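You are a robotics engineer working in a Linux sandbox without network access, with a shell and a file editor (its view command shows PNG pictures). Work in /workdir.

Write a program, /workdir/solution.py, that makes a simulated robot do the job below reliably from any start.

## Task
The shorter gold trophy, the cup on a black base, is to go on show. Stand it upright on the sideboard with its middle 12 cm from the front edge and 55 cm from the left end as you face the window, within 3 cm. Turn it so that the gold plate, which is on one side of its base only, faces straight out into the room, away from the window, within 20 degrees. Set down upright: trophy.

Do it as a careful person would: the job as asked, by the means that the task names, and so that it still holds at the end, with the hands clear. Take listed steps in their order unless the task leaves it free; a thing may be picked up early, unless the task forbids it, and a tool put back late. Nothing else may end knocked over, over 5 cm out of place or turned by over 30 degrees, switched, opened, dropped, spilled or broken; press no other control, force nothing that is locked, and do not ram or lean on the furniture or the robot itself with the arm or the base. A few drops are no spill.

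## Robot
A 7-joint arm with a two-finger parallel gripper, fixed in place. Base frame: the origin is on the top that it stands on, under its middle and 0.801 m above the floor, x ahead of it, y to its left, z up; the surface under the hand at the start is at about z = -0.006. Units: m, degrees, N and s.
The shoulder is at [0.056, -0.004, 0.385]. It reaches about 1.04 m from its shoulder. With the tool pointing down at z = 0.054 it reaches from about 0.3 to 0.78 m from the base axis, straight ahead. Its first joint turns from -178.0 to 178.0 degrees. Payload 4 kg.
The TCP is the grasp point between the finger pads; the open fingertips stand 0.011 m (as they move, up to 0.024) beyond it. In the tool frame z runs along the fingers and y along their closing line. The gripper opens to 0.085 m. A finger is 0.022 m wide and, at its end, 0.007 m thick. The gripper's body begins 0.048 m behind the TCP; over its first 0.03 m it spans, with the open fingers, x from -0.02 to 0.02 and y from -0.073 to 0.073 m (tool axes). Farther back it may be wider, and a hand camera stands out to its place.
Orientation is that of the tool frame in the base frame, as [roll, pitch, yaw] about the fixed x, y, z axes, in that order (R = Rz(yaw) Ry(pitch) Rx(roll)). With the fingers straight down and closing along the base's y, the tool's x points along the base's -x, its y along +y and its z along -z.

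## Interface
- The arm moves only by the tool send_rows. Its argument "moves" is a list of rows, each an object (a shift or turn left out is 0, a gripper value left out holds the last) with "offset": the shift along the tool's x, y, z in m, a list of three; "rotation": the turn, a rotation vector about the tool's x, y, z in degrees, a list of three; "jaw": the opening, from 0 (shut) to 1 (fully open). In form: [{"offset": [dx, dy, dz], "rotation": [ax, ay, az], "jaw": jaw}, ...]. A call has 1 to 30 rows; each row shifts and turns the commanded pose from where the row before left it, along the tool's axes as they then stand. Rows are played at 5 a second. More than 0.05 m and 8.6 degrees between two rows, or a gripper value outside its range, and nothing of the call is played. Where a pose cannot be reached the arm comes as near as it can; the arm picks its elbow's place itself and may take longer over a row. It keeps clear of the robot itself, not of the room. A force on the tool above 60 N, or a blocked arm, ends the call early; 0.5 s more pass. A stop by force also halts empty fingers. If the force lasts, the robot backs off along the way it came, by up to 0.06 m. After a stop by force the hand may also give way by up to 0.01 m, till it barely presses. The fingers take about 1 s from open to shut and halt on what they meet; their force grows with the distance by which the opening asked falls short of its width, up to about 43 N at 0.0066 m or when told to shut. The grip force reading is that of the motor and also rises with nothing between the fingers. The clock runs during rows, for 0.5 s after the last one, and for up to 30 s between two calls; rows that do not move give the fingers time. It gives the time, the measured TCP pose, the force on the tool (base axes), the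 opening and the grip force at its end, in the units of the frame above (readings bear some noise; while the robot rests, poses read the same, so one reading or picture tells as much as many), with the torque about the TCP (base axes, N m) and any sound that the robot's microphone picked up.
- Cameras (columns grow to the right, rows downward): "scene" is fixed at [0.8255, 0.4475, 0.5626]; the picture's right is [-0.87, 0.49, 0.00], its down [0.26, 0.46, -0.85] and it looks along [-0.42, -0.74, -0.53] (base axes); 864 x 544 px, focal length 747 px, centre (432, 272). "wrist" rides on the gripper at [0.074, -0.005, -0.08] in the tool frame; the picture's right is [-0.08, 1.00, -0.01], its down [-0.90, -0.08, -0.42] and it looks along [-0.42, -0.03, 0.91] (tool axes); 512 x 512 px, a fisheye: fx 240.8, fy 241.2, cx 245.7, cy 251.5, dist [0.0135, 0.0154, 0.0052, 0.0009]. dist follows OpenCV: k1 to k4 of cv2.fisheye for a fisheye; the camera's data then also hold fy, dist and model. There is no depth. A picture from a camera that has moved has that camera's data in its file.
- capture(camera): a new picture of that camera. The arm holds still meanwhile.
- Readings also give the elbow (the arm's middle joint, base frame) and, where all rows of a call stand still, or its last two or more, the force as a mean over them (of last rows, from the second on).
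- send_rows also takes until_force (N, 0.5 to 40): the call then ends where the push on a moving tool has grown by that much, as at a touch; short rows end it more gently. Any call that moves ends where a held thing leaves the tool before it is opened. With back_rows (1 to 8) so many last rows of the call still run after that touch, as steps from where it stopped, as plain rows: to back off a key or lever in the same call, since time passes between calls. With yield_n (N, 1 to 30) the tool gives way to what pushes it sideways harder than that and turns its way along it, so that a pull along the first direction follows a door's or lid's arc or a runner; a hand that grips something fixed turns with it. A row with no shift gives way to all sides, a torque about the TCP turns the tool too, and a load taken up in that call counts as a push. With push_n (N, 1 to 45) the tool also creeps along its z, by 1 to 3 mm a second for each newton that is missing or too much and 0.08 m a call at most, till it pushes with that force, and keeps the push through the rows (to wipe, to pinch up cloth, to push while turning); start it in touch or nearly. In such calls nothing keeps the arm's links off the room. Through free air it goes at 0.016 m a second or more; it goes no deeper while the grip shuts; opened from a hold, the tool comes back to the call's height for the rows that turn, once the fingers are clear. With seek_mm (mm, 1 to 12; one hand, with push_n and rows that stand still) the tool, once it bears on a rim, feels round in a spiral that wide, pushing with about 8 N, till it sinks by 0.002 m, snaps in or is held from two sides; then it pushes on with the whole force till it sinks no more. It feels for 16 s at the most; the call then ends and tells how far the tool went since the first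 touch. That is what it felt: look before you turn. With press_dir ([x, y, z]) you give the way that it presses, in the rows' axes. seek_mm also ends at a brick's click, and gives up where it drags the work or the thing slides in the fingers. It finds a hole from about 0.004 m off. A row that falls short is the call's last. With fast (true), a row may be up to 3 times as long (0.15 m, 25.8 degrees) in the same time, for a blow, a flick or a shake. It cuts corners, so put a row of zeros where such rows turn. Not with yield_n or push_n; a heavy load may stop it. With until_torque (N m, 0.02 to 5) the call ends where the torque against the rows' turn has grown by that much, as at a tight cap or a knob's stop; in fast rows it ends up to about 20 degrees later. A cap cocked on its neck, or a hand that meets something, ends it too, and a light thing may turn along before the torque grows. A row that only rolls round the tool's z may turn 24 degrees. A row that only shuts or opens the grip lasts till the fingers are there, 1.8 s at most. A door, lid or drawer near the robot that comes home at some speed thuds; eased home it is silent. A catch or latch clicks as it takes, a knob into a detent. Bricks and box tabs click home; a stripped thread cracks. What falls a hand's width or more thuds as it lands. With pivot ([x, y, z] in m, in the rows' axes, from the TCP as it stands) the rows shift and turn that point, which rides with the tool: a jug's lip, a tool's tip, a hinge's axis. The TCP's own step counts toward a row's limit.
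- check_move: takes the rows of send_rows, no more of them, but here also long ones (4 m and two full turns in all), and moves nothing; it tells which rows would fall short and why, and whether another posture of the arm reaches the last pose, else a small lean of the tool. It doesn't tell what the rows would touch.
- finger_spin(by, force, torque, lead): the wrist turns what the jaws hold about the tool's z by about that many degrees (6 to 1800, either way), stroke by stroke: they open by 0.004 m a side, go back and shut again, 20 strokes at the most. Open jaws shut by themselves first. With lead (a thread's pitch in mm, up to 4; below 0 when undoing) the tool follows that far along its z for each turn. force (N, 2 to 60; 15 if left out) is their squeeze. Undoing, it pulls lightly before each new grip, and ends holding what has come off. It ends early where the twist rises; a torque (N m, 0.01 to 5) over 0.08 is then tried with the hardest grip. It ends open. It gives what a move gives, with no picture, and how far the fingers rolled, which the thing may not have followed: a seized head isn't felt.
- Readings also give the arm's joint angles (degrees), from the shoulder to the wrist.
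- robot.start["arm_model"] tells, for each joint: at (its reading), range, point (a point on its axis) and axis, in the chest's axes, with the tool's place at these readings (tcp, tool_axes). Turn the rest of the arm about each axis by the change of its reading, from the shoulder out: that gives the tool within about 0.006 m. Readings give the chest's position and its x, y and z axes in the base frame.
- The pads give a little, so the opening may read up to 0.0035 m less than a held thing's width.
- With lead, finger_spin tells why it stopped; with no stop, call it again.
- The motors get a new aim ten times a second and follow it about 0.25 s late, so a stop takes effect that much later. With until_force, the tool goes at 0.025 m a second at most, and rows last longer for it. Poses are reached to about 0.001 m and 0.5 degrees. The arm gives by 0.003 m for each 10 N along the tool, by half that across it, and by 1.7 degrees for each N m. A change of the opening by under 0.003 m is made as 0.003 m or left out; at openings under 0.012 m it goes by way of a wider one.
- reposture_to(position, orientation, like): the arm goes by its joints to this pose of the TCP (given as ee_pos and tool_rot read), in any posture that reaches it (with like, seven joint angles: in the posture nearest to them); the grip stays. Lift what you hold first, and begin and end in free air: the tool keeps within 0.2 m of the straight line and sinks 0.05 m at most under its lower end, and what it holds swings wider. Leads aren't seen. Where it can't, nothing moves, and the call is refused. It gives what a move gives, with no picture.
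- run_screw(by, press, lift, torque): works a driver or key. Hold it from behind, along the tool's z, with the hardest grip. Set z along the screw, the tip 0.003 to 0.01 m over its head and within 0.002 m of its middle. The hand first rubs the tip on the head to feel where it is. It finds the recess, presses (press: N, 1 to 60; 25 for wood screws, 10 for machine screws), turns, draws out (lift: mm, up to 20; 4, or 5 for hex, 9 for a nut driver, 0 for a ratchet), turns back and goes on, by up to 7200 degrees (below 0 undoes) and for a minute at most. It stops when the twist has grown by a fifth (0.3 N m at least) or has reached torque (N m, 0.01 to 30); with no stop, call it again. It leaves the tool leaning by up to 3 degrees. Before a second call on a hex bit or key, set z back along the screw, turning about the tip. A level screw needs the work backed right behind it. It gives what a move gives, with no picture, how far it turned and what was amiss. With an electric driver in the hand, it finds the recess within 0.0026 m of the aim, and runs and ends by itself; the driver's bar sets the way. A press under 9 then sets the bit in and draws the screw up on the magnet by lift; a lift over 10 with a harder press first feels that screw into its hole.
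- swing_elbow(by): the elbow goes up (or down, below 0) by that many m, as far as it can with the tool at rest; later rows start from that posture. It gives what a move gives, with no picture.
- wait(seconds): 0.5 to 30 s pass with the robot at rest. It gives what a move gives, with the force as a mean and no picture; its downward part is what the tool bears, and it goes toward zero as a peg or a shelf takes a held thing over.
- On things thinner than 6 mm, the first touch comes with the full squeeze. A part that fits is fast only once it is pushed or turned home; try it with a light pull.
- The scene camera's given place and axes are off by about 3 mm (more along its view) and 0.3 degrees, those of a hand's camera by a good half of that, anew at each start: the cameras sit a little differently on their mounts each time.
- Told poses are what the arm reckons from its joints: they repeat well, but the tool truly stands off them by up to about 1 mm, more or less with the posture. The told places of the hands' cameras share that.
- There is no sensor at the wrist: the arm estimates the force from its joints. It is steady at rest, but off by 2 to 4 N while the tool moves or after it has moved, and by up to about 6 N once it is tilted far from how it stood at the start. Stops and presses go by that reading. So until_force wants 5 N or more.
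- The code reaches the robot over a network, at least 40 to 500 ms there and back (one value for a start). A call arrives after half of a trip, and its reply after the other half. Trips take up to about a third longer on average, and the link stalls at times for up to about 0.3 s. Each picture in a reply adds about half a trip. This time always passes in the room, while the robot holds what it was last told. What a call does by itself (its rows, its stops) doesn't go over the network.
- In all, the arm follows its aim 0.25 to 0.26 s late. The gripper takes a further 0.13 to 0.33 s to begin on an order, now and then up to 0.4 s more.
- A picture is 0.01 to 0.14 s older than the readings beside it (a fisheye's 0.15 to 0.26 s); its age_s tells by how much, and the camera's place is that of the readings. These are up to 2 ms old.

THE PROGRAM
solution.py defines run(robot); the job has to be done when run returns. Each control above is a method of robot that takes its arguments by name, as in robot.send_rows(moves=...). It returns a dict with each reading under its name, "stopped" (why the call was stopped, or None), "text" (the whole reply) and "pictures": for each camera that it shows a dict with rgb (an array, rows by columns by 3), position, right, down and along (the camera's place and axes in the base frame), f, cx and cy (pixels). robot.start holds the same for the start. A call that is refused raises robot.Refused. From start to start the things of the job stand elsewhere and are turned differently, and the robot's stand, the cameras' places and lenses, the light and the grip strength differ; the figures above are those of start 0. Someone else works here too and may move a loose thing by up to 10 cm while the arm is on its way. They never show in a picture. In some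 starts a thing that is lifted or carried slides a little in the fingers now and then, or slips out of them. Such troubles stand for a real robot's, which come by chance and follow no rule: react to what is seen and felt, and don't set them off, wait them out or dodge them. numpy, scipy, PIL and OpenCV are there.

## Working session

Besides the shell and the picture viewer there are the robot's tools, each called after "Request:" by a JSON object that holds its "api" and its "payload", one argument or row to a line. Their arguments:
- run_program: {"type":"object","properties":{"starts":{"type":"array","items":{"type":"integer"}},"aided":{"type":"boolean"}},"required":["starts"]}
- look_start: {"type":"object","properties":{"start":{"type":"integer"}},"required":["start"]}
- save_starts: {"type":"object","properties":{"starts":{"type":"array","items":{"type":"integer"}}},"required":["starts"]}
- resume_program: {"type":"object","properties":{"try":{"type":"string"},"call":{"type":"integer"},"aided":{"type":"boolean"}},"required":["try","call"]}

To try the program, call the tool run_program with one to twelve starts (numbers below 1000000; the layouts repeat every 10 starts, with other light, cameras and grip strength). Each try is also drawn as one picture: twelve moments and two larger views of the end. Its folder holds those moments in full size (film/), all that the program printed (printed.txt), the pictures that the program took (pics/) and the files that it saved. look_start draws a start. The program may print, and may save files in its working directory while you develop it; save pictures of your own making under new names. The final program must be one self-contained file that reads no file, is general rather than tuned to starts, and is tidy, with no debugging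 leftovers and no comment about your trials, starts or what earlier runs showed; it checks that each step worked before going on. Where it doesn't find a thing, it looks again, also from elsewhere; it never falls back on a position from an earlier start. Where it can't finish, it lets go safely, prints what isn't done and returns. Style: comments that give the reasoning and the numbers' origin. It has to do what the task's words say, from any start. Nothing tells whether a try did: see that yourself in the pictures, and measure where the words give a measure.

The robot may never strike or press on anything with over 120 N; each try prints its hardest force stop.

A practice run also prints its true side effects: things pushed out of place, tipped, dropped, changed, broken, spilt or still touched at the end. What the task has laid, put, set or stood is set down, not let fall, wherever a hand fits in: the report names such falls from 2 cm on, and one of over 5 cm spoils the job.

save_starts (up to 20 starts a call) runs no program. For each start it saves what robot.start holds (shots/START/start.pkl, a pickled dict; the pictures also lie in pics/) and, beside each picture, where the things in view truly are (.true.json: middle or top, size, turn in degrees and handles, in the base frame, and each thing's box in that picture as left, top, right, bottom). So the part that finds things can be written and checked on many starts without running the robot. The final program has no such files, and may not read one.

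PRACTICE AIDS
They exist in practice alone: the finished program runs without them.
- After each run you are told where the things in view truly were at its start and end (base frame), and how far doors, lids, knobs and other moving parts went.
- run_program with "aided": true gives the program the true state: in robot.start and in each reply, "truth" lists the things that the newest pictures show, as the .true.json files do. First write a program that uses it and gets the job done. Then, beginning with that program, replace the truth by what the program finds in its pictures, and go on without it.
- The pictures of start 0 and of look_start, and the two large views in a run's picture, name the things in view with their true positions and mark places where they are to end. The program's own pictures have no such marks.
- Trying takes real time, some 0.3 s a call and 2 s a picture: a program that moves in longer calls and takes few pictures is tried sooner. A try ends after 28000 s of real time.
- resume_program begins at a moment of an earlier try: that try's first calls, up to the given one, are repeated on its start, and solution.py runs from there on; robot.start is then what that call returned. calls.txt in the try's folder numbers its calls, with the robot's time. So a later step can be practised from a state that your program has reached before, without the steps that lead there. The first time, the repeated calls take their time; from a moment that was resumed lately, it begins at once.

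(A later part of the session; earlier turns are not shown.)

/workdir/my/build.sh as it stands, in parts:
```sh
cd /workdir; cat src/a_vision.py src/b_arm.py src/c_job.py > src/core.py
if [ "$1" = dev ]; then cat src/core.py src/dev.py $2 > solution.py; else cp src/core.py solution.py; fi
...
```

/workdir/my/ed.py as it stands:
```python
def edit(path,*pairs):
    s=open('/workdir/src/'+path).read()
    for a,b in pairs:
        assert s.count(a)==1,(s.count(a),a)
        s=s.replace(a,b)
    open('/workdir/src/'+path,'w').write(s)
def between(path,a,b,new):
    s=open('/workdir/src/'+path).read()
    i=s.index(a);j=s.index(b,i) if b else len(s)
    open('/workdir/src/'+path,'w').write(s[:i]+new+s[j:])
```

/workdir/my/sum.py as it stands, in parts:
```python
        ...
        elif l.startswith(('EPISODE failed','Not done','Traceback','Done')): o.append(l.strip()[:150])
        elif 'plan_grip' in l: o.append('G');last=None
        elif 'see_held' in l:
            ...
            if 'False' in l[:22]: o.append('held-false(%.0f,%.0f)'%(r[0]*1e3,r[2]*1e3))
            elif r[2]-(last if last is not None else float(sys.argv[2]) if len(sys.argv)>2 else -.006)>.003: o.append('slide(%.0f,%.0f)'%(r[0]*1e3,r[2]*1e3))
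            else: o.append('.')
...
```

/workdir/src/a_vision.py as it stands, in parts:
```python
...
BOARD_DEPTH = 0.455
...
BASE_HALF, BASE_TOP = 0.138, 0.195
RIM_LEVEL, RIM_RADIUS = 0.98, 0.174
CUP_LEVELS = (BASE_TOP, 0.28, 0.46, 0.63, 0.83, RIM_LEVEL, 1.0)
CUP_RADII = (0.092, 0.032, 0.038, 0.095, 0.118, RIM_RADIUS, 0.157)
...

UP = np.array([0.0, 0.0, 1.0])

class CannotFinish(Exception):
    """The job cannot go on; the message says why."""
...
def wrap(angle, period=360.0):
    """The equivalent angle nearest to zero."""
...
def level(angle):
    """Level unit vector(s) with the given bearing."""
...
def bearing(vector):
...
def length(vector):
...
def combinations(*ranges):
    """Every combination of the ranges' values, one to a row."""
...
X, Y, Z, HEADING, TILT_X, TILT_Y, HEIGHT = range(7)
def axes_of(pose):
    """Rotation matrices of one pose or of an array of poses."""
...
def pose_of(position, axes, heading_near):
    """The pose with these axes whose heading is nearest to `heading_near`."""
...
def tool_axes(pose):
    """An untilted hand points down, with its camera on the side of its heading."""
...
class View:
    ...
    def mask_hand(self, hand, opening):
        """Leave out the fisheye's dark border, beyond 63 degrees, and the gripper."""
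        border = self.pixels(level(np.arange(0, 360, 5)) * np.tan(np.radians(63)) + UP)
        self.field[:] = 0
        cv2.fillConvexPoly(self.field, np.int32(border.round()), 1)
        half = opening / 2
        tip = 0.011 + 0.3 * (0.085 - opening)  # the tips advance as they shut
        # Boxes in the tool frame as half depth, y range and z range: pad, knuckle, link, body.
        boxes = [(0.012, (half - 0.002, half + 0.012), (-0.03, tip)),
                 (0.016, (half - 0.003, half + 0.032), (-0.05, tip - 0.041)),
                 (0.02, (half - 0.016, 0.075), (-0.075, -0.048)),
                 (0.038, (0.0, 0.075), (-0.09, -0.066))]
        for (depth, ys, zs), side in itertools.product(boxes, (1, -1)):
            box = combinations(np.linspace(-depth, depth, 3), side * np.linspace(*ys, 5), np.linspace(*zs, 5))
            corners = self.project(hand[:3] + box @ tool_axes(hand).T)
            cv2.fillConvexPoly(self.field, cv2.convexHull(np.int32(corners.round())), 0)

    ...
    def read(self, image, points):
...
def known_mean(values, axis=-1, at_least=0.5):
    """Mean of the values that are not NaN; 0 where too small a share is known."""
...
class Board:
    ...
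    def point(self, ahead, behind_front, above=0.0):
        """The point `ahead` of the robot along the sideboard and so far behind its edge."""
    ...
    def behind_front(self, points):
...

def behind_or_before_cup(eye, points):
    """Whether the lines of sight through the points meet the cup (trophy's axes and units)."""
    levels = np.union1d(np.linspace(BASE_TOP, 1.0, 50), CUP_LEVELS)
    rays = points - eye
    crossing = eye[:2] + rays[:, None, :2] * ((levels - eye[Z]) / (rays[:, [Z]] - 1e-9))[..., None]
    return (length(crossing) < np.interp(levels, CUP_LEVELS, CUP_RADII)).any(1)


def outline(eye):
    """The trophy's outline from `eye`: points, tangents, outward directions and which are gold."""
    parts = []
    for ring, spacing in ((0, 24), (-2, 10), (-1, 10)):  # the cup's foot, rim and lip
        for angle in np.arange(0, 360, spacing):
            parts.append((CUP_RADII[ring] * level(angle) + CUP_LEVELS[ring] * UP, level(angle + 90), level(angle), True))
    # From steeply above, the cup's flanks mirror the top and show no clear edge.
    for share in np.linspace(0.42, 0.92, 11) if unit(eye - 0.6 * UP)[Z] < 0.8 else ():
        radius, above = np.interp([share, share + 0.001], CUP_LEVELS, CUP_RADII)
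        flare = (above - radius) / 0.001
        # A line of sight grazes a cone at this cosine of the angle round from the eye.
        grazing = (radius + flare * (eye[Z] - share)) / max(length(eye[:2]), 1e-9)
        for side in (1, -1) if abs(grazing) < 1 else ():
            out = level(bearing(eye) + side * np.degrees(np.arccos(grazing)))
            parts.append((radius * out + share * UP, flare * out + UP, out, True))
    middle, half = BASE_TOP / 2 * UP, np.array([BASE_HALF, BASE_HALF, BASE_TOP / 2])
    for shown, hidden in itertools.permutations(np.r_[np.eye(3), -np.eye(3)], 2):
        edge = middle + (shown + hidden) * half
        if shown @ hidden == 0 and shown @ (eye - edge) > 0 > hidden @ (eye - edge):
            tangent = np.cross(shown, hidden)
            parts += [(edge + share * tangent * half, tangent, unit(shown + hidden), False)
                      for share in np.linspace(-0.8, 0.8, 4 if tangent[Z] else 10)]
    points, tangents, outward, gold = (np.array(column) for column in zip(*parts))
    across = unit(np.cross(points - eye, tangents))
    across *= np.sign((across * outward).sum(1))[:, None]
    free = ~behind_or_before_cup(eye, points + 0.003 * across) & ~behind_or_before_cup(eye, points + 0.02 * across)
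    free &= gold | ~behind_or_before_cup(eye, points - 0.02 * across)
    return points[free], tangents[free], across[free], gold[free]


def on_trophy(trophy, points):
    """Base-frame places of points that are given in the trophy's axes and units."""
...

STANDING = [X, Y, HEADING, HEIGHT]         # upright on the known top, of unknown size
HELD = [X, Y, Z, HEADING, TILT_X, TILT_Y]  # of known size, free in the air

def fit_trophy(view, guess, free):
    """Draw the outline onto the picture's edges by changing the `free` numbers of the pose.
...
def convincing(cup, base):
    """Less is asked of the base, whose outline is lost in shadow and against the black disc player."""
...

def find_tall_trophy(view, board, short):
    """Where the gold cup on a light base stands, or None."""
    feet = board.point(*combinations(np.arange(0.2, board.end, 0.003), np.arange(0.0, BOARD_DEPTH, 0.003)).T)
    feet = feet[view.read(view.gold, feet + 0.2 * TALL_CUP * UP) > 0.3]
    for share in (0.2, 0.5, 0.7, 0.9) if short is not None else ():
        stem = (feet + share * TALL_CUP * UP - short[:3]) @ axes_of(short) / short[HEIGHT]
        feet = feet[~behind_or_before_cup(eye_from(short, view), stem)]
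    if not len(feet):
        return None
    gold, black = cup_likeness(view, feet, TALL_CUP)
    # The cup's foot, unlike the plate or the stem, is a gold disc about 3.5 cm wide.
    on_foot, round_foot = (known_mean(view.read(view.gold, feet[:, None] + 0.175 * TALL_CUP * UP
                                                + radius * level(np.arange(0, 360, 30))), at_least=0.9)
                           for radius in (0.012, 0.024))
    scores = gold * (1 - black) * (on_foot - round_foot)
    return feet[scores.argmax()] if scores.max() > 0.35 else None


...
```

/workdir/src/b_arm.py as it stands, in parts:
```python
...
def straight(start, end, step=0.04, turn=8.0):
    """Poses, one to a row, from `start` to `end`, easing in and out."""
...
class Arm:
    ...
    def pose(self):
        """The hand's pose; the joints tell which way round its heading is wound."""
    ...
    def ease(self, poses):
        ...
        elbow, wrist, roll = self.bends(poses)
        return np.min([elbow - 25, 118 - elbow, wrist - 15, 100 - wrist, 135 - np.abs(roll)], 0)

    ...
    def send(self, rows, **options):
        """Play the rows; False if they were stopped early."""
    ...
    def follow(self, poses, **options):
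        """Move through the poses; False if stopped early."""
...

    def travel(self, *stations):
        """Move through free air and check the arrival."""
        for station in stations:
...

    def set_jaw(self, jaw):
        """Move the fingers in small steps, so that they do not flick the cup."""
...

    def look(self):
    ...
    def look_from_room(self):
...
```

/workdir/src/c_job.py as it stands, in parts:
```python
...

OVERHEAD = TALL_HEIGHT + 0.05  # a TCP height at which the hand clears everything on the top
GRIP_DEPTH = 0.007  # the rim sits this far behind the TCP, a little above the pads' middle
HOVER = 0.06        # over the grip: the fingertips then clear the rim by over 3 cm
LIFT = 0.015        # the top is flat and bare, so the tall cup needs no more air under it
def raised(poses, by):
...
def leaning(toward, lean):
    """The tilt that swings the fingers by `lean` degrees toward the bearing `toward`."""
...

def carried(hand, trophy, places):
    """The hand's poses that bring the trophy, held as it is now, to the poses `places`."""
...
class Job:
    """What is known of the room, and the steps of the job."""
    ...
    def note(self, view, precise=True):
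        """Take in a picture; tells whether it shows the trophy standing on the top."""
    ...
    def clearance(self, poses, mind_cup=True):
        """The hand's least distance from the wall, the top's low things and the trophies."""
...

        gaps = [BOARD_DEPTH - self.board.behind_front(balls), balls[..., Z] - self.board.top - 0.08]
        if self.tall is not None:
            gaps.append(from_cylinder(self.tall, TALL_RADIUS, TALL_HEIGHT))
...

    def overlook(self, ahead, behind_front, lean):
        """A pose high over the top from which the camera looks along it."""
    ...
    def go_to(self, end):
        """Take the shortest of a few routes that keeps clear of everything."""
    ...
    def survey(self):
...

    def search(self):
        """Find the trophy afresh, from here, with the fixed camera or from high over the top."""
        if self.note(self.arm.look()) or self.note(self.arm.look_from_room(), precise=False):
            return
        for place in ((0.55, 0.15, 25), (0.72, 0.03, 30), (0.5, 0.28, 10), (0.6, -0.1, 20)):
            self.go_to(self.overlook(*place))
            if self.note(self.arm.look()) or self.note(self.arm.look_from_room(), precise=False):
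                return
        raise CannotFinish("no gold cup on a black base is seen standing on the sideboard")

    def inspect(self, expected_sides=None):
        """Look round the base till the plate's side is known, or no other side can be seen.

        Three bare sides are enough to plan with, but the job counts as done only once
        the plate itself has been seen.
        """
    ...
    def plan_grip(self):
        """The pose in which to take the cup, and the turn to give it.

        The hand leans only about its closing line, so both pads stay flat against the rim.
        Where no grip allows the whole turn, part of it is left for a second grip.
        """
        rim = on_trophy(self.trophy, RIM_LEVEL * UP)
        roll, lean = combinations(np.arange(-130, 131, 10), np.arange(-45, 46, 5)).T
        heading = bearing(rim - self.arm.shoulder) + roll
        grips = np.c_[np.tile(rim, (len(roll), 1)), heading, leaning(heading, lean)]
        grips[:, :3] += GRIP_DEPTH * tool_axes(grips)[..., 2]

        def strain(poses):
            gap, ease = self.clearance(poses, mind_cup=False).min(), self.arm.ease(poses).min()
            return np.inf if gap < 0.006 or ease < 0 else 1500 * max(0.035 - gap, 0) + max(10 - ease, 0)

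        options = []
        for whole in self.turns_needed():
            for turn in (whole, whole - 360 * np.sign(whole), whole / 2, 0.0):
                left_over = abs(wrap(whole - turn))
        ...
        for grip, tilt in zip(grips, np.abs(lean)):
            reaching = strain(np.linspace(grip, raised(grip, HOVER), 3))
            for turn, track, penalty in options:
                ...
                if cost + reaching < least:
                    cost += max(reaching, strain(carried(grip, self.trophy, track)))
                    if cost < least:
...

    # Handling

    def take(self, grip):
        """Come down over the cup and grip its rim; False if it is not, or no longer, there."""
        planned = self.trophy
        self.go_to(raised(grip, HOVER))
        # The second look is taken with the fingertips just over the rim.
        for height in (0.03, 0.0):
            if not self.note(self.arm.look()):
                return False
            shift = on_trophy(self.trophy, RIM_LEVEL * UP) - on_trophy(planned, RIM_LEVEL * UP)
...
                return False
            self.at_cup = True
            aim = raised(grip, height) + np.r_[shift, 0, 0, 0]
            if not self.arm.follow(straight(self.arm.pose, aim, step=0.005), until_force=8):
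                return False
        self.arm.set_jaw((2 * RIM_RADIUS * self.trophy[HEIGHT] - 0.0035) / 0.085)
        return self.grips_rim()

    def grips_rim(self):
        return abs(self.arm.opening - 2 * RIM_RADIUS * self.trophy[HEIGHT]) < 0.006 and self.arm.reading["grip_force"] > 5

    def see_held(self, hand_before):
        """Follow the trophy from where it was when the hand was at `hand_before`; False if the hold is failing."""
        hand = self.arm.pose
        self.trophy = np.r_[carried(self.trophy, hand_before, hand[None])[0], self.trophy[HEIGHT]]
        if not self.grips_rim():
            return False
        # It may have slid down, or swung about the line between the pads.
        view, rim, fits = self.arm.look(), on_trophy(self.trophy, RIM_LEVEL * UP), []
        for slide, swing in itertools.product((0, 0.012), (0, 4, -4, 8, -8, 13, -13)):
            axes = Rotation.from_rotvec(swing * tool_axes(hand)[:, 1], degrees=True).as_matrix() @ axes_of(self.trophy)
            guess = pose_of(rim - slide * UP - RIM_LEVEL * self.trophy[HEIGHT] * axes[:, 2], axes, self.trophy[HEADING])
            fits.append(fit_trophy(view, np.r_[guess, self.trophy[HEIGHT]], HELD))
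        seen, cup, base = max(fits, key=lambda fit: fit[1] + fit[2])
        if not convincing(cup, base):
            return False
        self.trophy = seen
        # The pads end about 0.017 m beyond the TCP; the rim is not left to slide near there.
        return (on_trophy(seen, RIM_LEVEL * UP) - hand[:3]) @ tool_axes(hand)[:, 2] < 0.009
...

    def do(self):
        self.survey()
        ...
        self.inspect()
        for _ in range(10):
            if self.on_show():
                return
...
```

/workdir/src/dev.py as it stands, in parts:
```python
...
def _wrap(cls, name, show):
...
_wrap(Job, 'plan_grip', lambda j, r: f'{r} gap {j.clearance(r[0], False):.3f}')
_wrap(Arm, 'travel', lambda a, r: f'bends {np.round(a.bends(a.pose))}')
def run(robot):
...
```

Request:
{"api": "run_program", "payload": {
  "starts": [18,4,9,10,11,12],
  "aided": true
}}

```text
start 18: the program ran to its end; ended at 538 s after 221 calls; force stops 0; side effects: none; picture: runs/009_start18/film.png
truly, at the start (base frame, m): trophy middle [0.513, 0.215, 0.096], turned -165.0 degrees; trophy middle [0.655, 0.34, 0.161], turned -136.0 degrees
truly, at the end (base frame, m): trophy middle [0.391, 0.486, 0.096], turned -135.0 degrees; disc player power button middle [0.53, 0.602, 0.027], slid to -0.0 (shut 0.0, open 0.003); disc player play button middle [0.555, 0.627, 0.027], slid to -0.0 (shut 0.0, open 0.003); disc player eject button middle [0.618, 0.687, 0.027], slid to -0.0 (shut 0.0, open 0.003)
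truly, parts that move: disc player power button slides from 0 (shut) to 3 (open) mm: -0 at the start, -0 to -0 on the way, -0 at the end; disc player play button slides from 0 (shut) to 3 (open) mm: -0 at the start, -0 to -0 on the way, -0 at the end; disc player eject button slides from 0 (shut) to 3 (open) mm: -0 at the start, -0 to -0 on the way, -0 at the end; louvred window shutter slides from 0 (shut) to 560 (open) mm: 0 at the start, 0 to 0 on the way, 0 at the end; disc tray slides from 0 (shut) to 148 (open) mm: 0 at the start, 0 to 0 on the way, 0 at the end

start 4: the program ran to its end; ended at 393 s after 167 calls; force stops 0; side effects: none; picture: runs/009_start4/film.png
truly, at the start (base frame, m): trophy middle [0.444, 0.641, 0.101], turned 159.0 degrees
truly, at the end (base frame, m): trophy middle [0.395, 0.508, 0.101], turned -133.0 degrees; disc player power button middle [0.528, 0.632, 0.027], slid to -0.0 (shut 0.0, open 0.003); disc player play button middle [0.551, 0.658, 0.027], slid to -0.0 (shut 0.0, open 0.003)
truly, parts that move: disc player play button slides from 0 (shut) to 3 (open) mm: -0 at the start, -0 to -0 on the way, -0 at the end; disc player eject button slides from 0 (shut) to 3 (open) mm: -0 at the start, -0 to -0 on the way, -0 at the end; louvred window shutter slides from 0 (shut) to 560 (open) mm: 0 at the start, 0 to 0 on the way, 0 at the end; disc tray slides from 0 (shut) to 148 (open) mm: 0 at the start, 0 to 0 on the way, 0 at the end; disc player power button slides from 0 (shut) to 3 (open) mm: -0 at the start, -0 to -0 on the way, -0 at the end

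start 9: the program ran to its end; ended at 439 s after 178 calls; force stops 0; side effects: none; picture: runs/009_start9/film.png
truly, at the start (base frame, m): trophy middle [0.522, 0.331, 0.087], turned -168.0 degrees; sideboard top top [0.092, -0.011, -0.007], turned -131.0 degrees; trophy middle [0.687, 0.378, 0.15], turned -131.0 degrees; disc player power button middle [0.543, 0.63, 0.023], slid to -0.0 (shut 0.0, open 0.003)
truly, at the end (base frame, m): trophy middle [0.416, 0.506, 0.087], turned -131.0 degrees; sideboard top top [0.092, -0.011, -0.007], turned -131.0 degrees; disc player power button middle [0.543, 0.63, 0.023], slid to -0.0 (shut 0.0, open 0.003); disc player play button middle [0.566, 0.656, 0.023], slid to -0.0 (shut 0.0, open 0.003); disc player eject button middle [0.623, 0.721, 0.023], slid to -0.0 (shut 0.0, open 0.003)
truly, parts that move: disc player power button slides from 0 (shut) to 3 (open) mm: -0 at the start, -0 to -0 on the way, -0 at the end; louvred window shutter slides from 0 (shut) to 560 (open) mm: 0 at the start, 0 to 0 on the way, 0 at the end; disc player play button slides from 0 (shut) to 3 (open) mm: -0 at the start, -0 to -0 on the way, -0 at the end; disc player eject button slides from 0 (shut) to 3 (open) mm: -0 at the start, -0 to -0 on the way, -0 at the end; disc tray slides from 0 (shut) to 148 (open) mm: 0 at the start, 0 to 0 on the way, 0 at the end

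start 10: the program ran to its end; ended at 404 s after 170 calls; force stops 0; side effects: none; picture: runs/009_start10/film.png
truly, at the start (base frame, m): trophy middle [0.531, -0.16, 0.085], turned 109.0 degrees; sideboard top top [0.114, -0.081, -0.006], turned 179.0 degrees; trophy middle [0.796, -0.277, 0.147], turned 179.0 degrees
truly, at the end (base frame, m): trophy middle [0.71, 0.012, 0.085], turned 180.0 degrees; sideboard top top [0.114, -0.081, -0.006], turned 179.0 degrees; disc player eject button middle [1.015, -0.005, 0.024], slid to -0.0 (shut 0.0, open 0.003)
truly, parts that move: louvred window shutter slides from 0 (shut) to 560 (open) mm: 0 at the start, 0 to 0 on the way, 0 at the end; disc player power button slides from 0 (shut) to 3 (open) mm: -0 at the start, -0 to -0 on the way, -0 at the end; disc player play button slides from 0 (shut) to 3 (open) mm: -0 at the start, -0 to -0 on the way, -0 at the end; disc player eject button slides from 0 (shut) to 3 (open) mm: -0 at the start, -0 to -0 on the way, -0 at the end; disc tray slides from 0 (shut) to 148 (open) mm: 0 at the start, 0 to 0 on the way, 0 at the end

start 11: the program ran to its end; ended at 303 s after 151 calls; force stops 0; side effects: none; picture: runs/009_start11/film.png
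truly, at the start (base frame, m): trophy middle [0.528, 0.463, 0.096], turned 146.0 degrees; trophy middle [0.654, 0.37, 0.162], turned -136.0 degrees
truly, at the end (base frame, m): trophy middle [0.388, 0.519, 0.096], turned -140.0 degrees; disc player power button middle [0.53, 0.633, 0.028], slid to -0.0 (shut 0.0, open 0.003); disc player play button middle [0.555, 0.657, 0.028], slid to -0.0 (shut 0.0, open 0.003)
truly, parts that move: disc player power button slides from 0 (shut) to 3 (open) mm: -0 at the start, -0 to -0 on the way, -0 at the end; disc player play button slides from 0 (shut) to 3 (open) mm: -0 at the start, -0 to -0 on the way, -0 at the end; disc player eject button slides from 0 (shut) to 3 (open) mm: -0 at the start, -0 to -0 on the way, -0 at the end; louvred window shutter slides from 0 (shut) to 560 (open) mm: 0 at the start, 0 to 0 on the way, 0 at the end; disc tray slides from 0 (shut) to 148 (open) mm: 0 at the start, 0 to 0 on the way, 0 at the end

start 12: the program ran to its end; ended at 349 s after 154 calls; force stops 0; side effects: none; picture: runs/009_start12/film.png
truly, at the start (base frame, m): trophy middle [0.521, 0.234, 0.091], turned -53.0 degrees; sideboard top top [0.104, -0.02, -0.007], turned -139.0 degrees; trophy middle [0.747, 0.283, 0.157], turned -139.0 degrees; disc player power button middle [0.639, 0.553, 0.023], slid to -0.0 (shut 0.0, open 0.003); disc player play button middle [0.665, 0.576, 0.023], slid to -0.0 (shut 0.0, open 0.003)
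truly, at the end (base frame, m): trophy middle [0.493, 0.444, 0.091], turned -139.0 degrees; sideboard top top [0.104, -0.02, -0.007], turned -139.0 degrees; disc player power button middle [0.639, 0.553, 0.023], slid to -0.0 (shut 0.0, open 0.003); disc player play button middle [0.665, 0.576, 0.023], slid to -0.0 (shut 0.0, open 0.003)
truly, parts that move: disc player power button slides from 0 (shut) to 3 (open) mm: -0 at the start, -0 to -0 on the way, -0 at the end; disc player play button slides from 0 (shut) to 3 (open) mm: -0 at the start, -0 to -0 on the way, -0 at the end; disc player eject button slides from 0 (shut) to 3 (open) mm: -0 at the start, -0 to -0 on the way, -0 at the end; louvred window shutter slides from 0 (shut) to 560 (open) mm: 0 at the start, 0 to 0 on the way, 0 at the end; disc tray slides from 0 (shut) to 148 (open) mm: 0 at the start, 0 to 0 on the way, 0 at the end
```

```bash
cd /workdir; python3 my/sum.py 009
```

```text
4 G . held-false(1,9) G .... ok| G . G . slide(-1,-2) .. ok| ok| ok| G slide(5,7) ..... ok| G .. TILT17@135 slide(-4,8) . LEFT@139 held-false(-5,8) G ... ok|
9 G . slide(-4,9) .. ok| G . slide(-5,9) held-false(-6,9) ok| G slide(-1,4) LEFT@66 held-false(-1,4) G . held-false(-6,11) ok| G ... ok| G ..... ok| G ... held-false(2,10) G .. ok|
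10 G .... ok| G .... ok| G ..... ok| G ..... ok| G .... ok| G .... ok|
11 G . slide(-0,-4) . held-false(-11,11) ok| G . slide(-12,7) . ok| EPISODE failed the trophy stands where the hand cannot take it safely ok| G .. TILT18@71 held-false(7,11) G ... ok| G ..... ok|
12 G held-false(-0,10) G ..... ok| G ... ok| G ... ok| G ... ok| G ... ok| G ... ok|
18 G ... ok| G slide(1,3) .. ok| G held-false(0,10) G .... ok| G .... ok| G G .. slide(2,8) LEFT@153 held-false(2,8) G . TILT16@170 slide(5,8) G . slide(0,-0) ok| G ..... ok|
```

```bash
cd /workdir; cat > my/part.sh <<'E'
sed -n "/^$2 /,/^$3 /p" /workdir/runs/$1/printed.txt | grep -v -E " cap |travel" | sed -E 's/\[[ 0-9-]+\] F/F/; s/; the comm[^(]*//; s/the force on the tool changed by as much as was asked/touch /; s/ tall .*//; s/ +/ /g; s/send_rows//' | cut -c1-190; echo
E
sh my/part.sh 009_start4 133 143; sh my/part.sh 009_start11 69 77; sh my/part.sh 009_start18 168 176; grep -B3 "EPISODE failed" runs/009_start11/printed.txt | cut -c1-200;  grep "EPISODE [0-9]" runs/009_start11/printed.txt
```

```text
133  19 309.7 [0.4625, 0.3081, 0.2078] F [1.4, -1.4, -3.0] 0.0716 17.1 ([0.461, 0.311, 0.116], 76.0, 1, [0.011, 0.221])
 > see_held True [ 0.4633 0.3101 0.01 -14.0278 0.214 -0.001 0.2094] rim [-0.0014 0.0014 -0.0074]
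135  17 314.8 [0.438, 0.3851, 0.2105] F [0.9, -2.5, 3.2] 0.072 16.6 ([0.437, 0.353, 0.109], 48.0, 17, [-0.006, 0.223])
 > see_held True [ 0.4362 0.321 0.0076 -40.8597 -16.5232 1.0201 0.2094] rim [-0.0039 0.0013 0.0076]
137  24 321.3 [0.4117, 0.4605, 0.2194] F [0.1, -0.9, -3.2] 0.072 16.4 ([0.404, 0.455, 0.113], -2.0, 5, [0.004, 0.221])
 > see_held True [ 0.3946 0.4464 0.0067 -91.641 -2.7242 4.1339 0.2094] rim [-0.0047 0.0013 0.0083]
139  18 324.5 [0.4063, 0.4853, 0.2229] F [0.0, -0.6, -0.1] 0.0691 0.0 stopped in row 8: the held thing left the tool([0.401, 0.462, 0.102], -7.0, 2, [-0.004, 0.207])
 > see_held False [ 0.4024 0.4808 0.0091 -110.8994 -0.3565 0.271 0.2094] rim [-0.0047 0.0013 0.0083]
140  6 327.0 [0.4062, 0.4855, 0.2227] F [0.6, -0.7, 0.3] 0.0852 0.1 ([0.398, 0.463, 0.101], -7.0, 0, [-0.003, 0.206])
141  7 329.2 [0.4063, 0.4853, 0.2531] F [0.0, 0.4, -1.0] 0.0852 0.1 ([0.398, 0.463, 0.101], -7.0, 0, [-0.003, 0.206])
 > note True [ 0.3963 0.4599 -0.0053 -98.8704 0. 0. 0.209 ] plate [ 0. -0. -0. 0.]
143  14 333.7 [0.3969, 0.6, 0.263] F [0.9, -2.7, -2.0] 0.0852 0.2 ([0.398, 0.463, 0.101], -7.0, 0, [-0.003, 0.206])

69  17 149.4 [0.3171, 0.467, 0.1946] F [-0.3, -0.3, -2.2] 0.0672 17.2 ([0.317, 0.468, 0.111], -151.0, 0, [0.013, 0.209])
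 > see_held True [ 0.3178 0.4678 0.0092 30.7928 -0.0498 -0.2525 0.196 ] rim [ 0.0008 -0.0005 -0.0067]
71  19 155.1 [0.2437, 0.4168, 0.196] F [-1.0, 2.5, 3.7] 0.0676 17.2 ([0.281, 0.426, 0.103], 160.0, 18, [-0.005, 0.21])
 > see_held False [ 0.302 0.4323 0.0005 -19.2215 4.0932 -15.6482 0.196 ] rim [0.0069 0.0005 0.0109]
73  14 157.2 [0.2436, 0.4165, 0.196] F [0.0, 1.6, 2.0] 0.0676 16.9 stopped in row 5: touch ([0.281, 0.426, 0.103], 159.0, 18, [-0.005, 0.21])
74  14 158.7 [0.2438, 0.4168, 0.196] F [0.0, 1.2, 0.9] 0.0676 17.0 stopped in row 4: touch ([0.281, 0.425, 0.103], 159.0, 17, [-0.005, 0.21])
75  14 160.2 [0.2438, 0.4167, 0.196] F [-0.3, 1.2, 0.3] 0.0676 16.9 stopped in row 5: touch ([0.281, 0.425, 0.103], 159.0, 17, [-0.005, 0.21])
76  6 162.9 [0.2438, 0.416, 0.1961] F [-0.2, 0.4, -0.3] 0.0853 0.1 ([0.311, 0.434, 0.096], 165.0, 0, [-0.002, 0.194])
77  8 165.1 [0.2435, 0.4157, 0.2397] F [-0.5, -0.1, 0.1] 0.0853 0.0 ([0.31, 0.434, 0.096], 165.0, 0, [-0.002, 0.194])

168  7 419.8 [0.4228, 0.2798, 0.195] F [-0.5, -1.5, -3.2] 0.0676 17.1 ([0.421, 0.281, 0.111], 158.0, 0, [0.012, 0.209])
 > see_held True [ 0.4212 0.2807 0.0107 157.543 -0.0019 0.7064 0.1954] rim [ 0.0005 0.0011 -0.0072]
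170  18 425.5 [0.4271, 0.2035, 0.1972] F [-2.3, -0.2, 4.9] 0.0672 16.0 ([0.436, 0.235, 0.102], 129.0, 16, [-0.005, 0.21])
 > see_held True [ 0.4448 0.2619 0.006 127.1085 16.3564 -4.8475 0.1954] rim [0.0048 0.001 0.0081]
172  17 428.5 [0.4277, 0.2031, 0.197] F [-1.2, -0.5, -0.9] 0.0672 16.4 stopped in row 5: touch ([0.435, 0.234, 0.102], 128.0, 16, [-0.005, 0.21])
173  17 430.2 [0.4279, 0.2041, 0.1971] F [-1.1, -0.5, -2.2] 0.0672 18.5 stopped in row 4: touch ([0.435, 0.234, 0.102], 128.0, 15, [-0.005, 0.21])
174  17 432.1 [0.428, 0.2039, 0.1971] F [-1.2, -0.7, -2.7] 0.0672 18.8 stopped in row 5: touch ([0.435, 0.234, 0.102], 128.0, 15, [-0.005, 0.209])
175  6 435.0 [0.4278, 0.2033, 0.1974] F [-0.7, -0.6, -0.1] 0.0852 0.0 ([0.441, 0.258, 0.096], 129.0, 1, [-0.003, 0.195])
176  8 437.5 [0.4276, 0.203, 0.2397] F [-1.3, -0.7, -1.4] 0.0852 0.1 ([0.442, 0.259, 0.096], 129.0, 0, [-0.003, 0.194])

   > note True [ 0.3903  0.517  -0.0057 45.5109  0.      0.      0.1962] plate [0. 1. 0. 0.] tall [ 0.6571  0.3682 -0.0057]
EPISODE ok
EPISODE 2 0.8784389007885806 0.2643638698370282
EPISODE failed the trophy stands where the hand cannot take it safely
EPISODE 0 0.6503608123125753 0.1083015215874575
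EPISODE 1 0.55 0.12000000000000006
EPISODE 2 0.8784389007885806 0.2643638698370282
EPISODE 3 0.55 0.12000000000000006
EPISODE 4 0.8125762281419797 0.0786002100776613
EPISODE 5 0.55 0.12000000000000006
```

```bash
cd /workdir/my; python3 - <<'E'
from ed import *
between('a_vision.py','def behind_or_before_cup','def outline','''def behind_or_before_cup(eye, points):
    """Whether the lines of sight through the points meet the cup (trophy's axes and units)."""
    rays = points - eye
    # Each line is tried where it crosses the cup's levels and where it is nearest to the axis.
    crossings = (np.union1d(np.linspace(BASE_TOP, 1.0, 30), CUP_LEVELS) - eye[Z]) / (rays[:, [Z]] - 1e-12)
    nearest = -(rays[:, :2] @ eye[:2]) / (length(rays[:, :2]) ** 2 + 1e-12)
    tried = eye + rays[:, None] * np.c_[crossings, nearest][..., None]
    return (length(tried[..., :2]) < np.interp(tried[..., Z].round(6), CUP_LEVELS, CUP_RADII, 0, 0)).any(1)


''')
edit('a_vision.py',
("""STANDING = [X, Y, HEADING, HEIGHT]         # upright on the known top, of unknown size
""","""def rim_of(trophy):
    return on_trophy(trophy, RIM_LEVEL * UP)


def upright_under(rim, heading, height):
    return np.r_[rim - RIM_LEVEL * height * UP, heading, 0, 0, height]


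STANDING = [X, Y, HEADING, HEIGHT]         # upright on the known top, of unknown size
LYING = [X, Y, HEADING, TILT_X, TILT_Y]    # of known size, on its side
"""),
("def find_tall_trophy(",'''def find_fallen_trophy(view, board, height):
    """The pose of the trophy if it lies on its side, on its rim and a side of its base; else None."""
    middles = board.point(*combinations(np.arange(0.2, board.end, 0.005), np.arange(0.0, BOARD_DEPTH, 0.005)).T,
                          above=height * (BASE_HALF + RIM_RADIUS) / 2)
    middles = middles[view.read(view.gold, middles) > 0.5]  # of the cup, at 0.7 of the height
    best, most = None, 0.4
    for toward in np.arange(0, 360, 4) if len(middles) else ():
        def share(image, levels, offsets):
            spots = combinations(np.subtract(levels, 0.7), offsets) @ level(np.array([toward, toward + 90]))
            return known_mean(view.read(image, middles[:, None] + height * spots))

        scores = (share(view.gold, np.linspace(0.25, 0.6, 6), [0]) * share(view.gold, (0.65, 0.8, 0.95), (-0.07, 0.07))
                  * share(view.black, (0.03, 0.17), (-0.1, 0, 0.1)) * (1 - share(view.gold, (0.35, 0.45), (-0.1, 0.1))))
        if scores.max() > most:
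            most = scores.max()
            foot = middles[scores.argmax()] - 0.7 * height * level(toward)
            tilt = np.degrees(np.arccos(RIM_RADIUS - BASE_HALF)) * level(toward + 90)
            best = np.r_[foot[:2], board.top + BASE_HALF * height, toward, tilt[:2], height]
    if best is None:
        return None
    trophy, cup, base = fit_trophy(view, best, LYING)
    return trophy if convincing(cup, base) else None


def find_tall_trophy('''))
edit('b_arm.py',("118 - elbow","122 - elbow"),
("    def travel(self",'''    def glide(self, stations):
        """Pass the stations at about 5 cm and 25 degrees a second, so that what hangs from the hand does not swing."""
        stations = np.vstack([self.pose, stations])
        steps = np.diff(stations, axis=0)
        rows = np.r_[0, np.cumsum(np.maximum(length(steps[:, :3]) / 0.01, np.abs(steps[:, HEADING:]).sum(1) / 5))]
        eased = rows[-1] * (1 - np.cos(np.linspace(0, np.pi, int(1.3 * rows[-1]) + 5)[1:])) / 2
        return self.follow(np.stack([np.interp(eased, rows, column) for column in stations.T], 1))

    def travel(self'''),
('''    def set_jaw(self, jaw):
        """Move the fingers in small steps, so that they do not flick the cup."""
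        self.send([{"jaw": float(j)} for j in np.linspace(min(self.opening / 0.085, 1.0), jaw, 4)[1:]]
                  + [{"jaw": jaw}] * 3)
''','''    def set_opening(self, opening):
        """Move the fingers in steps, so that they do not flick the cup, and wait for them."""
        steps = np.linspace(min(self.opening, FULL_OPENING), opening, 4)[1:].tolist()
        self.send([{"jaw": step / FULL_OPENING} for step in steps + steps[-1:] * 3])
'''))
edit('a_vision.py',("(0.085 - opening)","(FULL_OPENING - opening)"),("UP = np.array([0.0, 0.0, 1.0])","FULL_OPENING = 0.085\nUP = np.array([0.0, 0.0, 1.0])"))
edit('c_job.py',
("GRIP_DEPTH = 0.007  # the rim sits this far behind the TCP, a little above the pads' middle\nHOVER = 0.06        #","GRIP_DEPTH = 0.011  # the rim sits this far behind the TCP, in the upper part of the pads\nPAD_END = 0.017     # the pads end about this far beyond the TCP at the rim's width\nSQUEEZE = 0.004     # short of the rim's width: about 20 N, for a trophy that weighs 3 N\nHOVER = 0.065       #"),
("""        gaps = [BOARD_DEPTH - self.board.behind_front(balls), balls[..., Z] - self.board.top - 0.08]
""","""        over_top = balls[..., Z] - self.board.top
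        gaps = [BOARD_DEPTH - self.board.behind_front(balls), over_top]
        if len(self.low_things) and over_top.min() < 2 * LOW_HEIGHT:
            aside = cKDTree(self.low_things[:, :2]).query(balls[..., :2])[0]
            gaps.append(np.hypot(aside, np.maximum(over_top - LOW_HEIGHT, 0)))
"""),
("OVERHEAD = TALL","LOW_HEIGHT = 0.07              # a little more than the disc player's height\nOVERHEAD = TALL"),
("rim = on_trophy(self.trophy, RIM_LEVEL * UP)\n        roll, lean","rim = rim_of(self.trophy)\n        roll, lean"),
("""        heading = bearing(rim - self.arm.shoulder) + roll
        grips = np.c_[np.tile(rim, (len(roll), 1)), heading, leaning(heading, lean)]
        grips[:, :3] += GRIP_DEPTH * tool_axes(grips)[..., 2]

        def strain(poses):
            gap, ease = self.clearance(poses, mind_cup=False).min(), self.arm.ease(poses).min()
            return np.inf if gap < 0.006 or ease < 0 else 1500 * max(0.035 - gap, 0) + max(10 - ease, 0)

""","""        grips = grips_on(rim, bearing(rim - self.arm.shoulder) + roll, lean, GRIP_DEPTH)
"""),
("reaching = strain(","reaching = self.strain("),("max(reaching, strain(","max(reaching, self.strain("),
("whole / 2, 0.0):","whole / 2, 0.0, 90.0, -90.0):"),
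("""
        The hand leans only about its closing line, so both pads stay flat against the rim.
""","\n"),
("def carried(",'''def grips_on(rim, headings, leans, depth):
    """Poses that grip the rim. They lean only about the closing line, so both pads lie flat on it."""
    grips = np.c_[np.tile(rim, (len(headings), 1)), headings, leaning(headings, leans)]
    grips[:, :3] += depth * tool_axes(grips)[..., 2]
    return grips


def carried('''),
("    def overlook(",'''    def strain(self, poses):
        """The cost of handling the cup in these poses: 1 mm less room counts like 1.5 degrees more lean."""
        gap, ease = self.clearance(poses, mind_cup=False).min(), self.arm.ease(poses).min()
        return np.inf if gap < 0.006 or ease < 0 else 1500 * max(0.035 - gap, 0) + max(10 - ease, 0)

    def overlook('''),
)
between('c_job.py','    def search(self','    def inspect','''    def search(self):
        """Find the trophy afresh, from here, with the fixed camera or from high over the top."""
        for place in (None, (0.55, 0.15, 25), (0.72, 0.03, 30), (0.5, 0.28, 10), (0.6, -0.1, 20), (0.7, 0.2, 30)):
            if place:
                self.go_to(self.overlook(*place))
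            view = self.arm.look()
            if self.note(view) or self.note(self.arm.look_from_room(), precise=False):
                return
            if self.trophy is not None:
                fallen = find_fallen_trophy(view, self.board, self.trophy[HEIGHT])
                if fallen is not None and self.stand_up(fallen) and self.note(self.arm.look()):
                    return
        raise CannotFinish("no gold cup on a black base is seen standing on the sideboard")

''')
between('c_job.py','    # Handling','    def do(self','''    # Handling

    def close_on_rim(self):
        """The jaws are asked for little less than the rim's width: told to shut, they could shoot a slipping cup out."""
        self.arm.set_opening(2 * RIM_RADIUS * self.trophy[HEIGHT] - SQUEEZE)
        return self.grips_rim()

    def grips_rim(self):
        width_fits = abs(self.arm.opening - 2 * RIM_RADIUS * self.trophy[HEIGHT]) < 0.006
        return width_fits and self.arm.reading["grip_force"] > 5

    def take(self, grip):
        """Come down over the cup and grip its rim; False if it is not, or no longer, there."""
        planned = self.trophy
        self.go_to(raised(grip, HOVER))
        # The second look is taken with the fingertips just over the rim.
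        for height in (0.035, 0.0):
            if not self.note(self.arm.look()):
                return False
            shift = rim_of(self.trophy) - rim_of(planned)
            if length(shift) > 0.015 or abs(self.trophy[HEADING] - planned[HEADING]) > 12:
                return False
            self.at_cup = True
            if not self.arm.feel_toward(raised(grip, height) + np.r_[shift, 0, 0, 0]):
                return False
        return self.close_on_rim()

    def see_held(self):
        """Measure how the trophy hangs in the hand; False if it is not felt and seen there."""
        if not self.grips_rim():
            return False
        view, expected, most = self.arm.look(), self.trophy, 0.0
        closing_line = tool_axes(self.arm.pose)[:, 1]
        # It may have slid down, or swung about the line between the pads.
        for swing, slide in itertools.product((0, 4, -4, 8, -8, 12, -12, 16, -16, 21, -21, 26, -26), (0, 0.012)):
            axes = Rotation.from_rotvec(swing * closing_line, degrees=True).as_matrix() @ axes_of(expected)
            foot = rim_of(expected) - slide * UP - RIM_LEVEL * expected[HEIGHT] * axes[:, 2]
            seen, cup, base = fit_trophy(view, np.r_[pose_of(foot, axes, expected[HEADING]), expected[HEIGHT]], HELD)
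            if convincing(cup, base) and cup + base > most:
                self.trophy, most = seen, cup + base
            if most > 1.7:
                break
        return most > 0

    def move_held(self, places):
        """Bring the held trophy through these poses and look at it; False if that went wrong."""
        hand, trophy = self.arm.pose, self.trophy
        # The hand takes out a tilt by leaning. Where it has no room for that, the cup swings back by its weight.
        for held in (trophy, upright_under(rim_of(trophy), trophy[HEADING], trophy[HEIGHT])):
            stations = carried(hand, held, places)
            if self.clearance(stations, mind_cup=False).min() > 0 and self.arm.ease(stations).min() > -8:
                arrived = self.arm.glide(stations)
                self.trophy = np.r_[carried(held, hand, self.arm.pose[None])[0], trophy[HEIGHT]]
                return self.see_held() and arrived
        return False

    def hangs_crooked(self):
        return length(self.trophy[[TILT_X, TILT_Y]]) > 4

    def carry(self, turn):
        """Lift the cup and take it to the goal in stages of about 8 cm or 80 degrees.

        It stops early, to be set down and gripped anew, once it hangs crooked or
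        has slid so far that it could leave the pads before it met the top.
        """
        track = raised(self.track(turn), LIFT)
        progress = np.cumsum(length(np.diff(track[:, :3], axis=0)) / 0.08 + np.abs(np.diff(track[:, HEADING])) / 80)
        for stage in [track[:1]] + np.split(track[1:], np.flatnonzero(np.diff(progress // 1)) + 1):
            if not self.move_held(stage) or self.hangs_crooked():
                return
            hand = self.arm.pose
            if (rim_of(self.trophy) - hand[:3]) @ tool_axes(hand)[:, 2] > PAD_END - LIFT:
                return

    def set_down(self):
        """Right the held cup over its base, and lower it till the top is felt to bear it."""
        for _ in range(3):
            if self.grips_rim() and self.hangs_crooked():
                self.move_held(np.r_[self.trophy[:2], self.board.top + LIFT / 2, self.trophy[HEADING], 0, 0][None])
        corners = on_trophy(self.trophy, combinations([-BASE_HALF, BASE_HALF], [-BASE_HALF, BASE_HALF], [0]))
        touching = raised(self.arm.pose, min(self.board.top - corners[:, Z].min(), 0))
        for _ in range(3):
            if not self.grips_rim():
                return
            touched = not self.arm.feel_toward(raised(touching, -0.01), step=0.0015, force=5)
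            # The force reading wanders by up to 4 N, so a stop well above the top is tried again.
            if not touched or self.arm.pose[Z] < touching[Z] + 0.004:
                return

    def let_go(self):
        """Set down what is held, open, and take the hand up clear of the cup."""
        if not self.at_cup:
            return
        self.set_down()
        self.arm.set_opening(FULL_OPENING)
        self.trophy[[Z, TILT_X, TILT_Y]] = self.board.top, 0, 0
        hand = self.arm.pose
        self.arm.follow(straight(hand, raised(hand, rim_of(self.trophy)[Z] - GRIP_DEPTH + HOVER - hand[Z]), step=0.012))
        self.at_cup = False

    def plan_raising(self, fallen):
        """The hand's poses along the arc on which a fallen cup's rim rises about the edge of its base."""
        rim, edge = rim_of(fallen), np.r_[fallen[:2], self.board.top]
        toward, radial = bearing(rim - edge), bearing(rim - self.arm.shoulder)
        angles = np.linspace(0, length(fallen[[TILT_X, TILT_Y]]), 13)
        arc = edge + Rotation.from_rotvec(np.outer(angles, level(toward - 90)), degrees=True).apply(rim - edge)
        headings, leans = combinations(radial + wrap(toward - radial + np.array([0, 180])), np.arange(-40, 41, 5)).T
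        # A shallow grip keeps the fingertips off the top.
        ways = grips_on(rim, headings, leans, 0.004)[:, None] + np.c_[arc - rim, np.zeros_like(arc)]
        costs = np.abs(leans) + [self.strain(np.r_[way, raised(way[:1], 2 * HOVER)]) for way in ways]
        if np.isinf(costs.min()):
            raise CannotFinish("the trophy lies where the hand cannot raise it safely")
        return ways[costs.argmin()]

    def stand_up(self, fallen):
        """Raise a fallen trophy by its rim, which turns between the pads; False if it was not gripped."""
        self.trophy[Z] = self.board.top + LOW_HEIGHT - self.trophy[HEIGHT]  # no longer a tall obstacle
        self.go_to(raised(self.plan_raising(fallen)[0], 2 * HOVER))
        fallen = find_fallen_trophy(self.arm.look(), self.board, fallen[HEIGHT])
        if fallen is None:
            return False
        way = self.plan_raising(fallen)
        self.go_to(raised(way[0], HOVER))
        self.at_cup, self.plate = True, np.zeros(4)
        gripped = self.arm.feel_toward(way[0]) and self.close_on_rim()
        if gripped:
            self.arm.glide(way[1:])
            self.trophy = upright_under(rim_of(fallen) + self.arm.pose[:3] - way[0, :3],
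                                        bearing(rim_of(fallen) - fallen[:3]), fallen[HEIGHT])
            self.see_held()
        self.let_go()
        return gripped

''')
edit('c_job.py',("for _ in range(10):\n            if self.on_show","for _ in range(15):\n            if self.on_show"))
edit('b_arm.py',("    def glide(self",'''    def feel_toward(self, pose, step=0.005, force=8):
        """Creep to the pose; False if something was touched on the way."""
        return self.follow(straight(self.pose, pose, step), until_force=force)

    def glide(self'''))
edit('dev.py',("_wrap(Arm, 'travel'","_wrap(Job, 'stand_up', lambda j, r: f'{r}')\n_wrap(Job, 'plan_raising', lambda j, r: f'{r[0]}')\n_wrap(Arm, 'travel'"))
E
cat > ../src/topple.py <<'E'

def _run(robot):
    rng = np.random.default_rng(int(abs(robot.start['ee_pos'][0]) * 1e4))
    job = Job(robot); job.survey(); job.survey = lambda: None
    b = job.board; real_goal = b.goal; real_turns = job.turns_needed
    for e in range(2):
        try:
            g = b.point(b.end - rng.uniform(.62, .7), rng.uniform(.15, .28))
            b.goal = lambda: g
            job.turns_needed = lambda: np.array([rng.uniform(-90, 90)])
            for k in range(40):
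                grip, turn = job.plan_grip()
                end = carried(grip, job.trophy, job.track(turn))[-1]
                H = job.trophy[HEIGHT]; good = None
                for d in rng.permutation([0, 180]):
                    toward = end[HEADING] + d
                    edge = g + BASE_HALF * H * level(toward); rim = g + RIM_LEVEL * H * UP
                    arc = edge + Rotation.from_rotvec(np.outer(np.linspace(0, 80, 13), level(toward + 90)), degrees=True).apply(rim - edge)
                    way = end + np.c_[arc - rim, np.zeros_like(arc)]
                    if np.isfinite(job.strain(way)) and b.behind_front(arc[-1]) > .04: good = way
                if good is not None: break
            job.take(grip); job.carry(turn); job.set_down()
            job.arm.glide(good[1:] - good[0] + job.arm.pose); job.arm.set_opening(FULL_OPENING); job.let_go()
            b.goal = real_goal; job.turns_needed = real_turns
            print('EPISODE', e)
            job.search(); job.do(); print('EPISODE ok')
        except CannotFinish as t:
            print('EPISODE failed', t); job.let_go(); return
E
sed -i "s/else -.006)/else -.010)/; s/        elif 'plan_grip' in l/        elif 'stand_up' in l: o.append('STANDUP'+l.split()[-1])\n&/" sum.py
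sh build.sh dev src/topple.py; grep -E "note False|stopped" ../runs/009_start18/printed.txt | grep -v "0.06[0-9]* 1" | cut -c1-150 | tail -5; for r in 006 007 008; do python3 sum.py $r | grep MOVED | cut -c1-100; done
```

```text
   > note False [  0.418    0.4573  -0.0046 -37.8709   0.       0.       0.1951] plate [ 0.41  0.   -1.   -1.  ] tall [ 0.6585  0.3415 -0.0046]
   > note False [ 0.418   0.4571 -0.0046 51.9547  0.      0.      0.1951] plate [ 0. -1. -1.  0.] tall [ 0.6521  0.3395 -0.0046]
153 send_rows 18 382.2 [0.4215, 0.2548, 0.2097] [ 42  33   8 101  -4  49  73] F [-0.9, 0.6, -0.8] 0.0647 0.1 stopped in row 10: the held thing left th
   > note False [  0.4448   0.2619  -0.0046 127.1085   0.       0.       0.1954] plate [-1.  0.  0.  1.] tall [ 0.6606  0.3394 -0.0046]
   > note False None plate [0. 0. 0. 0.] tall [ 0.6564  0.3394 -0.0046]
```

Request:
{"api": "run_program", "payload": {
  "starts": [10,13,16],
  "aided": true
}}

```text
start 10: the program ran to its end; ended at 67 s after 30 calls; force stops 0; side effects: trophy small tipped; picture: runs/010_start10/film.png
truly, at the start (base frame, m): trophy middle [0.531, -0.16, 0.085], turned 109.0 degrees; sideboard top top [0.114, -0.081, -0.006], turned 179.0 degrees; trophy middle [0.796, -0.277, 0.147], turned 179.0 degrees
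truly, at the end (base frame, m): trophy middle [0.656, -0.011, 0.023], turned 56.0 degrees; sideboard top top [0.114, -0.081, -0.006], turned 179.0 degrees; disc player power button middle [0.893, -0.003, 0.024], slid to -0.0 (shut 0.0, open 0.003); disc player play button middle [0.928, -0.004, 0.024], slid to -0.0 (shut 0.0, open 0.003); trophy middle [0.796, -0.277, 0.147], turned 179.0 degrees; disc player eject button middle [1.015, -0.005, 0.024], slid to -0.0 (shut 0.0, open 0.003); disc player middle [1.041, -0.117, 0.022], turned 179.0 degrees
truly, parts that move: louvred window shutter slides from 0 (shut) to 560 (open) mm: 0 at the start, 0 to 0 on the way, 0 at the end; disc player power button slides from 0 (shut) to 3 (open) mm: -0 at the start, -0 to -0 on the way, -0 at the end; disc player play button slides from 0 (shut) to 3 (open) mm: -0 at the start, -0 to -0 on the way, -0 at the end; disc player eject button slides from 0 (shut) to 3 (open) mm: -0 at the start, -0 to -0 on the way, -0 at the end

start 13: the program ran to its end; ended at 74 s after 32 calls; force stops 0; side effects: trophy small tipped; picture: runs/010_start13/film.png
truly, at the start (base frame, m): trophy middle [0.592, 0.537, 0.096], turned -102.0 degrees; sideboard top top [0.128, 0.011, -0.001], turned -137.0 degrees
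truly, at the end (base frame, m): trophy middle [0.485, 0.407, 0.03], turned -87.0 degrees; disc player power button middle [0.639, 0.604, 0.029], slid to -0.0 (shut 0.0, open 0.003); disc player play button middle [0.664, 0.628, 0.029], slid to -0.0 (shut 0.0, open 0.003); trophy middle [0.758, 0.339, 0.161], turned -137.0 degrees; disc player eject button middle [0.728, 0.687, 0.029], slid to -0.0 (shut 0.0, open 0.003); disc player middle [0.825, 0.624, 0.027], turned -137.0 degrees; disc player cord middle [0.855, 0.449, 0.008]
truly, parts that move: disc player power button slides from 0 (shut) to 3 (open) mm: -0 at the start, -0 to -0 on the way, -0 at the end; disc player play button slides from 0 (shut) to 3 (open) mm: -0 at the start, -0 to -0 on the way, -0 at the end; disc player eject button slides from 0 (shut) to 3 (open) mm: -0 at the start, -0 to -0 on the way, -0 at the end; louvred window shutter slides from 0 (shut) to 560 (open) mm: 0 at the start, 0 to 0 on the way, 0 at the end; disc tray slides from 0 (shut) to 148 (open) mm: 0 at the start, 0 to 0 on the way, 0 at the end

start 16: the program ran to its end; ended at 81 s after 33 calls; force stops 0; side effects: trophy small tipped; picture: runs/010_start16/film.png
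truly, at the start (base frame, m): trophy middle [0.542, 0.342, 0.083], turned -94.0 degrees; sideboard top top [0.09, -0.064, -0.01], turned -135.0 degrees
truly, at the end (base frame, m): trophy middle [0.489, 0.368, 0.019], turned -82.0 degrees; sideboard top top [0.09, -0.064, -0.01], turned -135.0 degrees; disc player power button middle [0.581, 0.546, 0.02], slid to -0.0 (shut 0.0, open 0.003); disc player play button middle [0.606, 0.571, 0.02], slid to -0.0 (shut 0.0, open 0.003); disc player eject button middle [0.667, 0.632, 0.02], slid to -0.0 (shut 0.0, open 0.003); trophy middle [0.709, 0.286, 0.146], turned -135.0 degrees; disc player middle [0.766, 0.573, 0.018], turned -135.0 degrees; disc player cord middle [0.802, 0.398, -0.001]; disc tray middle [0.789, 0.649, 0.014], slid to 0.0 (shut 0.0, open 0.148); disc player plug middle [0.864, 0.392, 0.056], turned -135.0 degrees
truly, parts that move: louvred window shutter slides from 0 (shut) to 560 (open) mm: 0 at the start, 0 to 0 on the way, 0 at the end; disc player power button slides from 0 (shut) to 3 (open) mm: -0 at the start, -0 to -0 on the way, -0 at the end; disc player play button slides from 0 (shut) to 3 (open) mm: -0 at the start, -0 to -0 on the way, -0 at the end; disc player eject button slides from 0 (shut) to 3 (open) mm: -0 at the start, -0 to -0 on the way, -0 at the end; disc tray slides from 0 (shut) to 148 (open) mm: 0 at the start, 0 to 0 on the way, 0 at the end
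```

```bash
cd /workdir; python3 my/sum.py 010
```

```text
10 G ... TILT67@24 EPISODE failed the trophy lies where the hand cannot raise it safely
13 G ..... TILT88@27 LEFT@27 EPISODE failed the trophy lies where the hand cannot raise it safely
16 G ... TILT71@24 EPISODE failed the trophy lies where the hand cannot raise it safely
```

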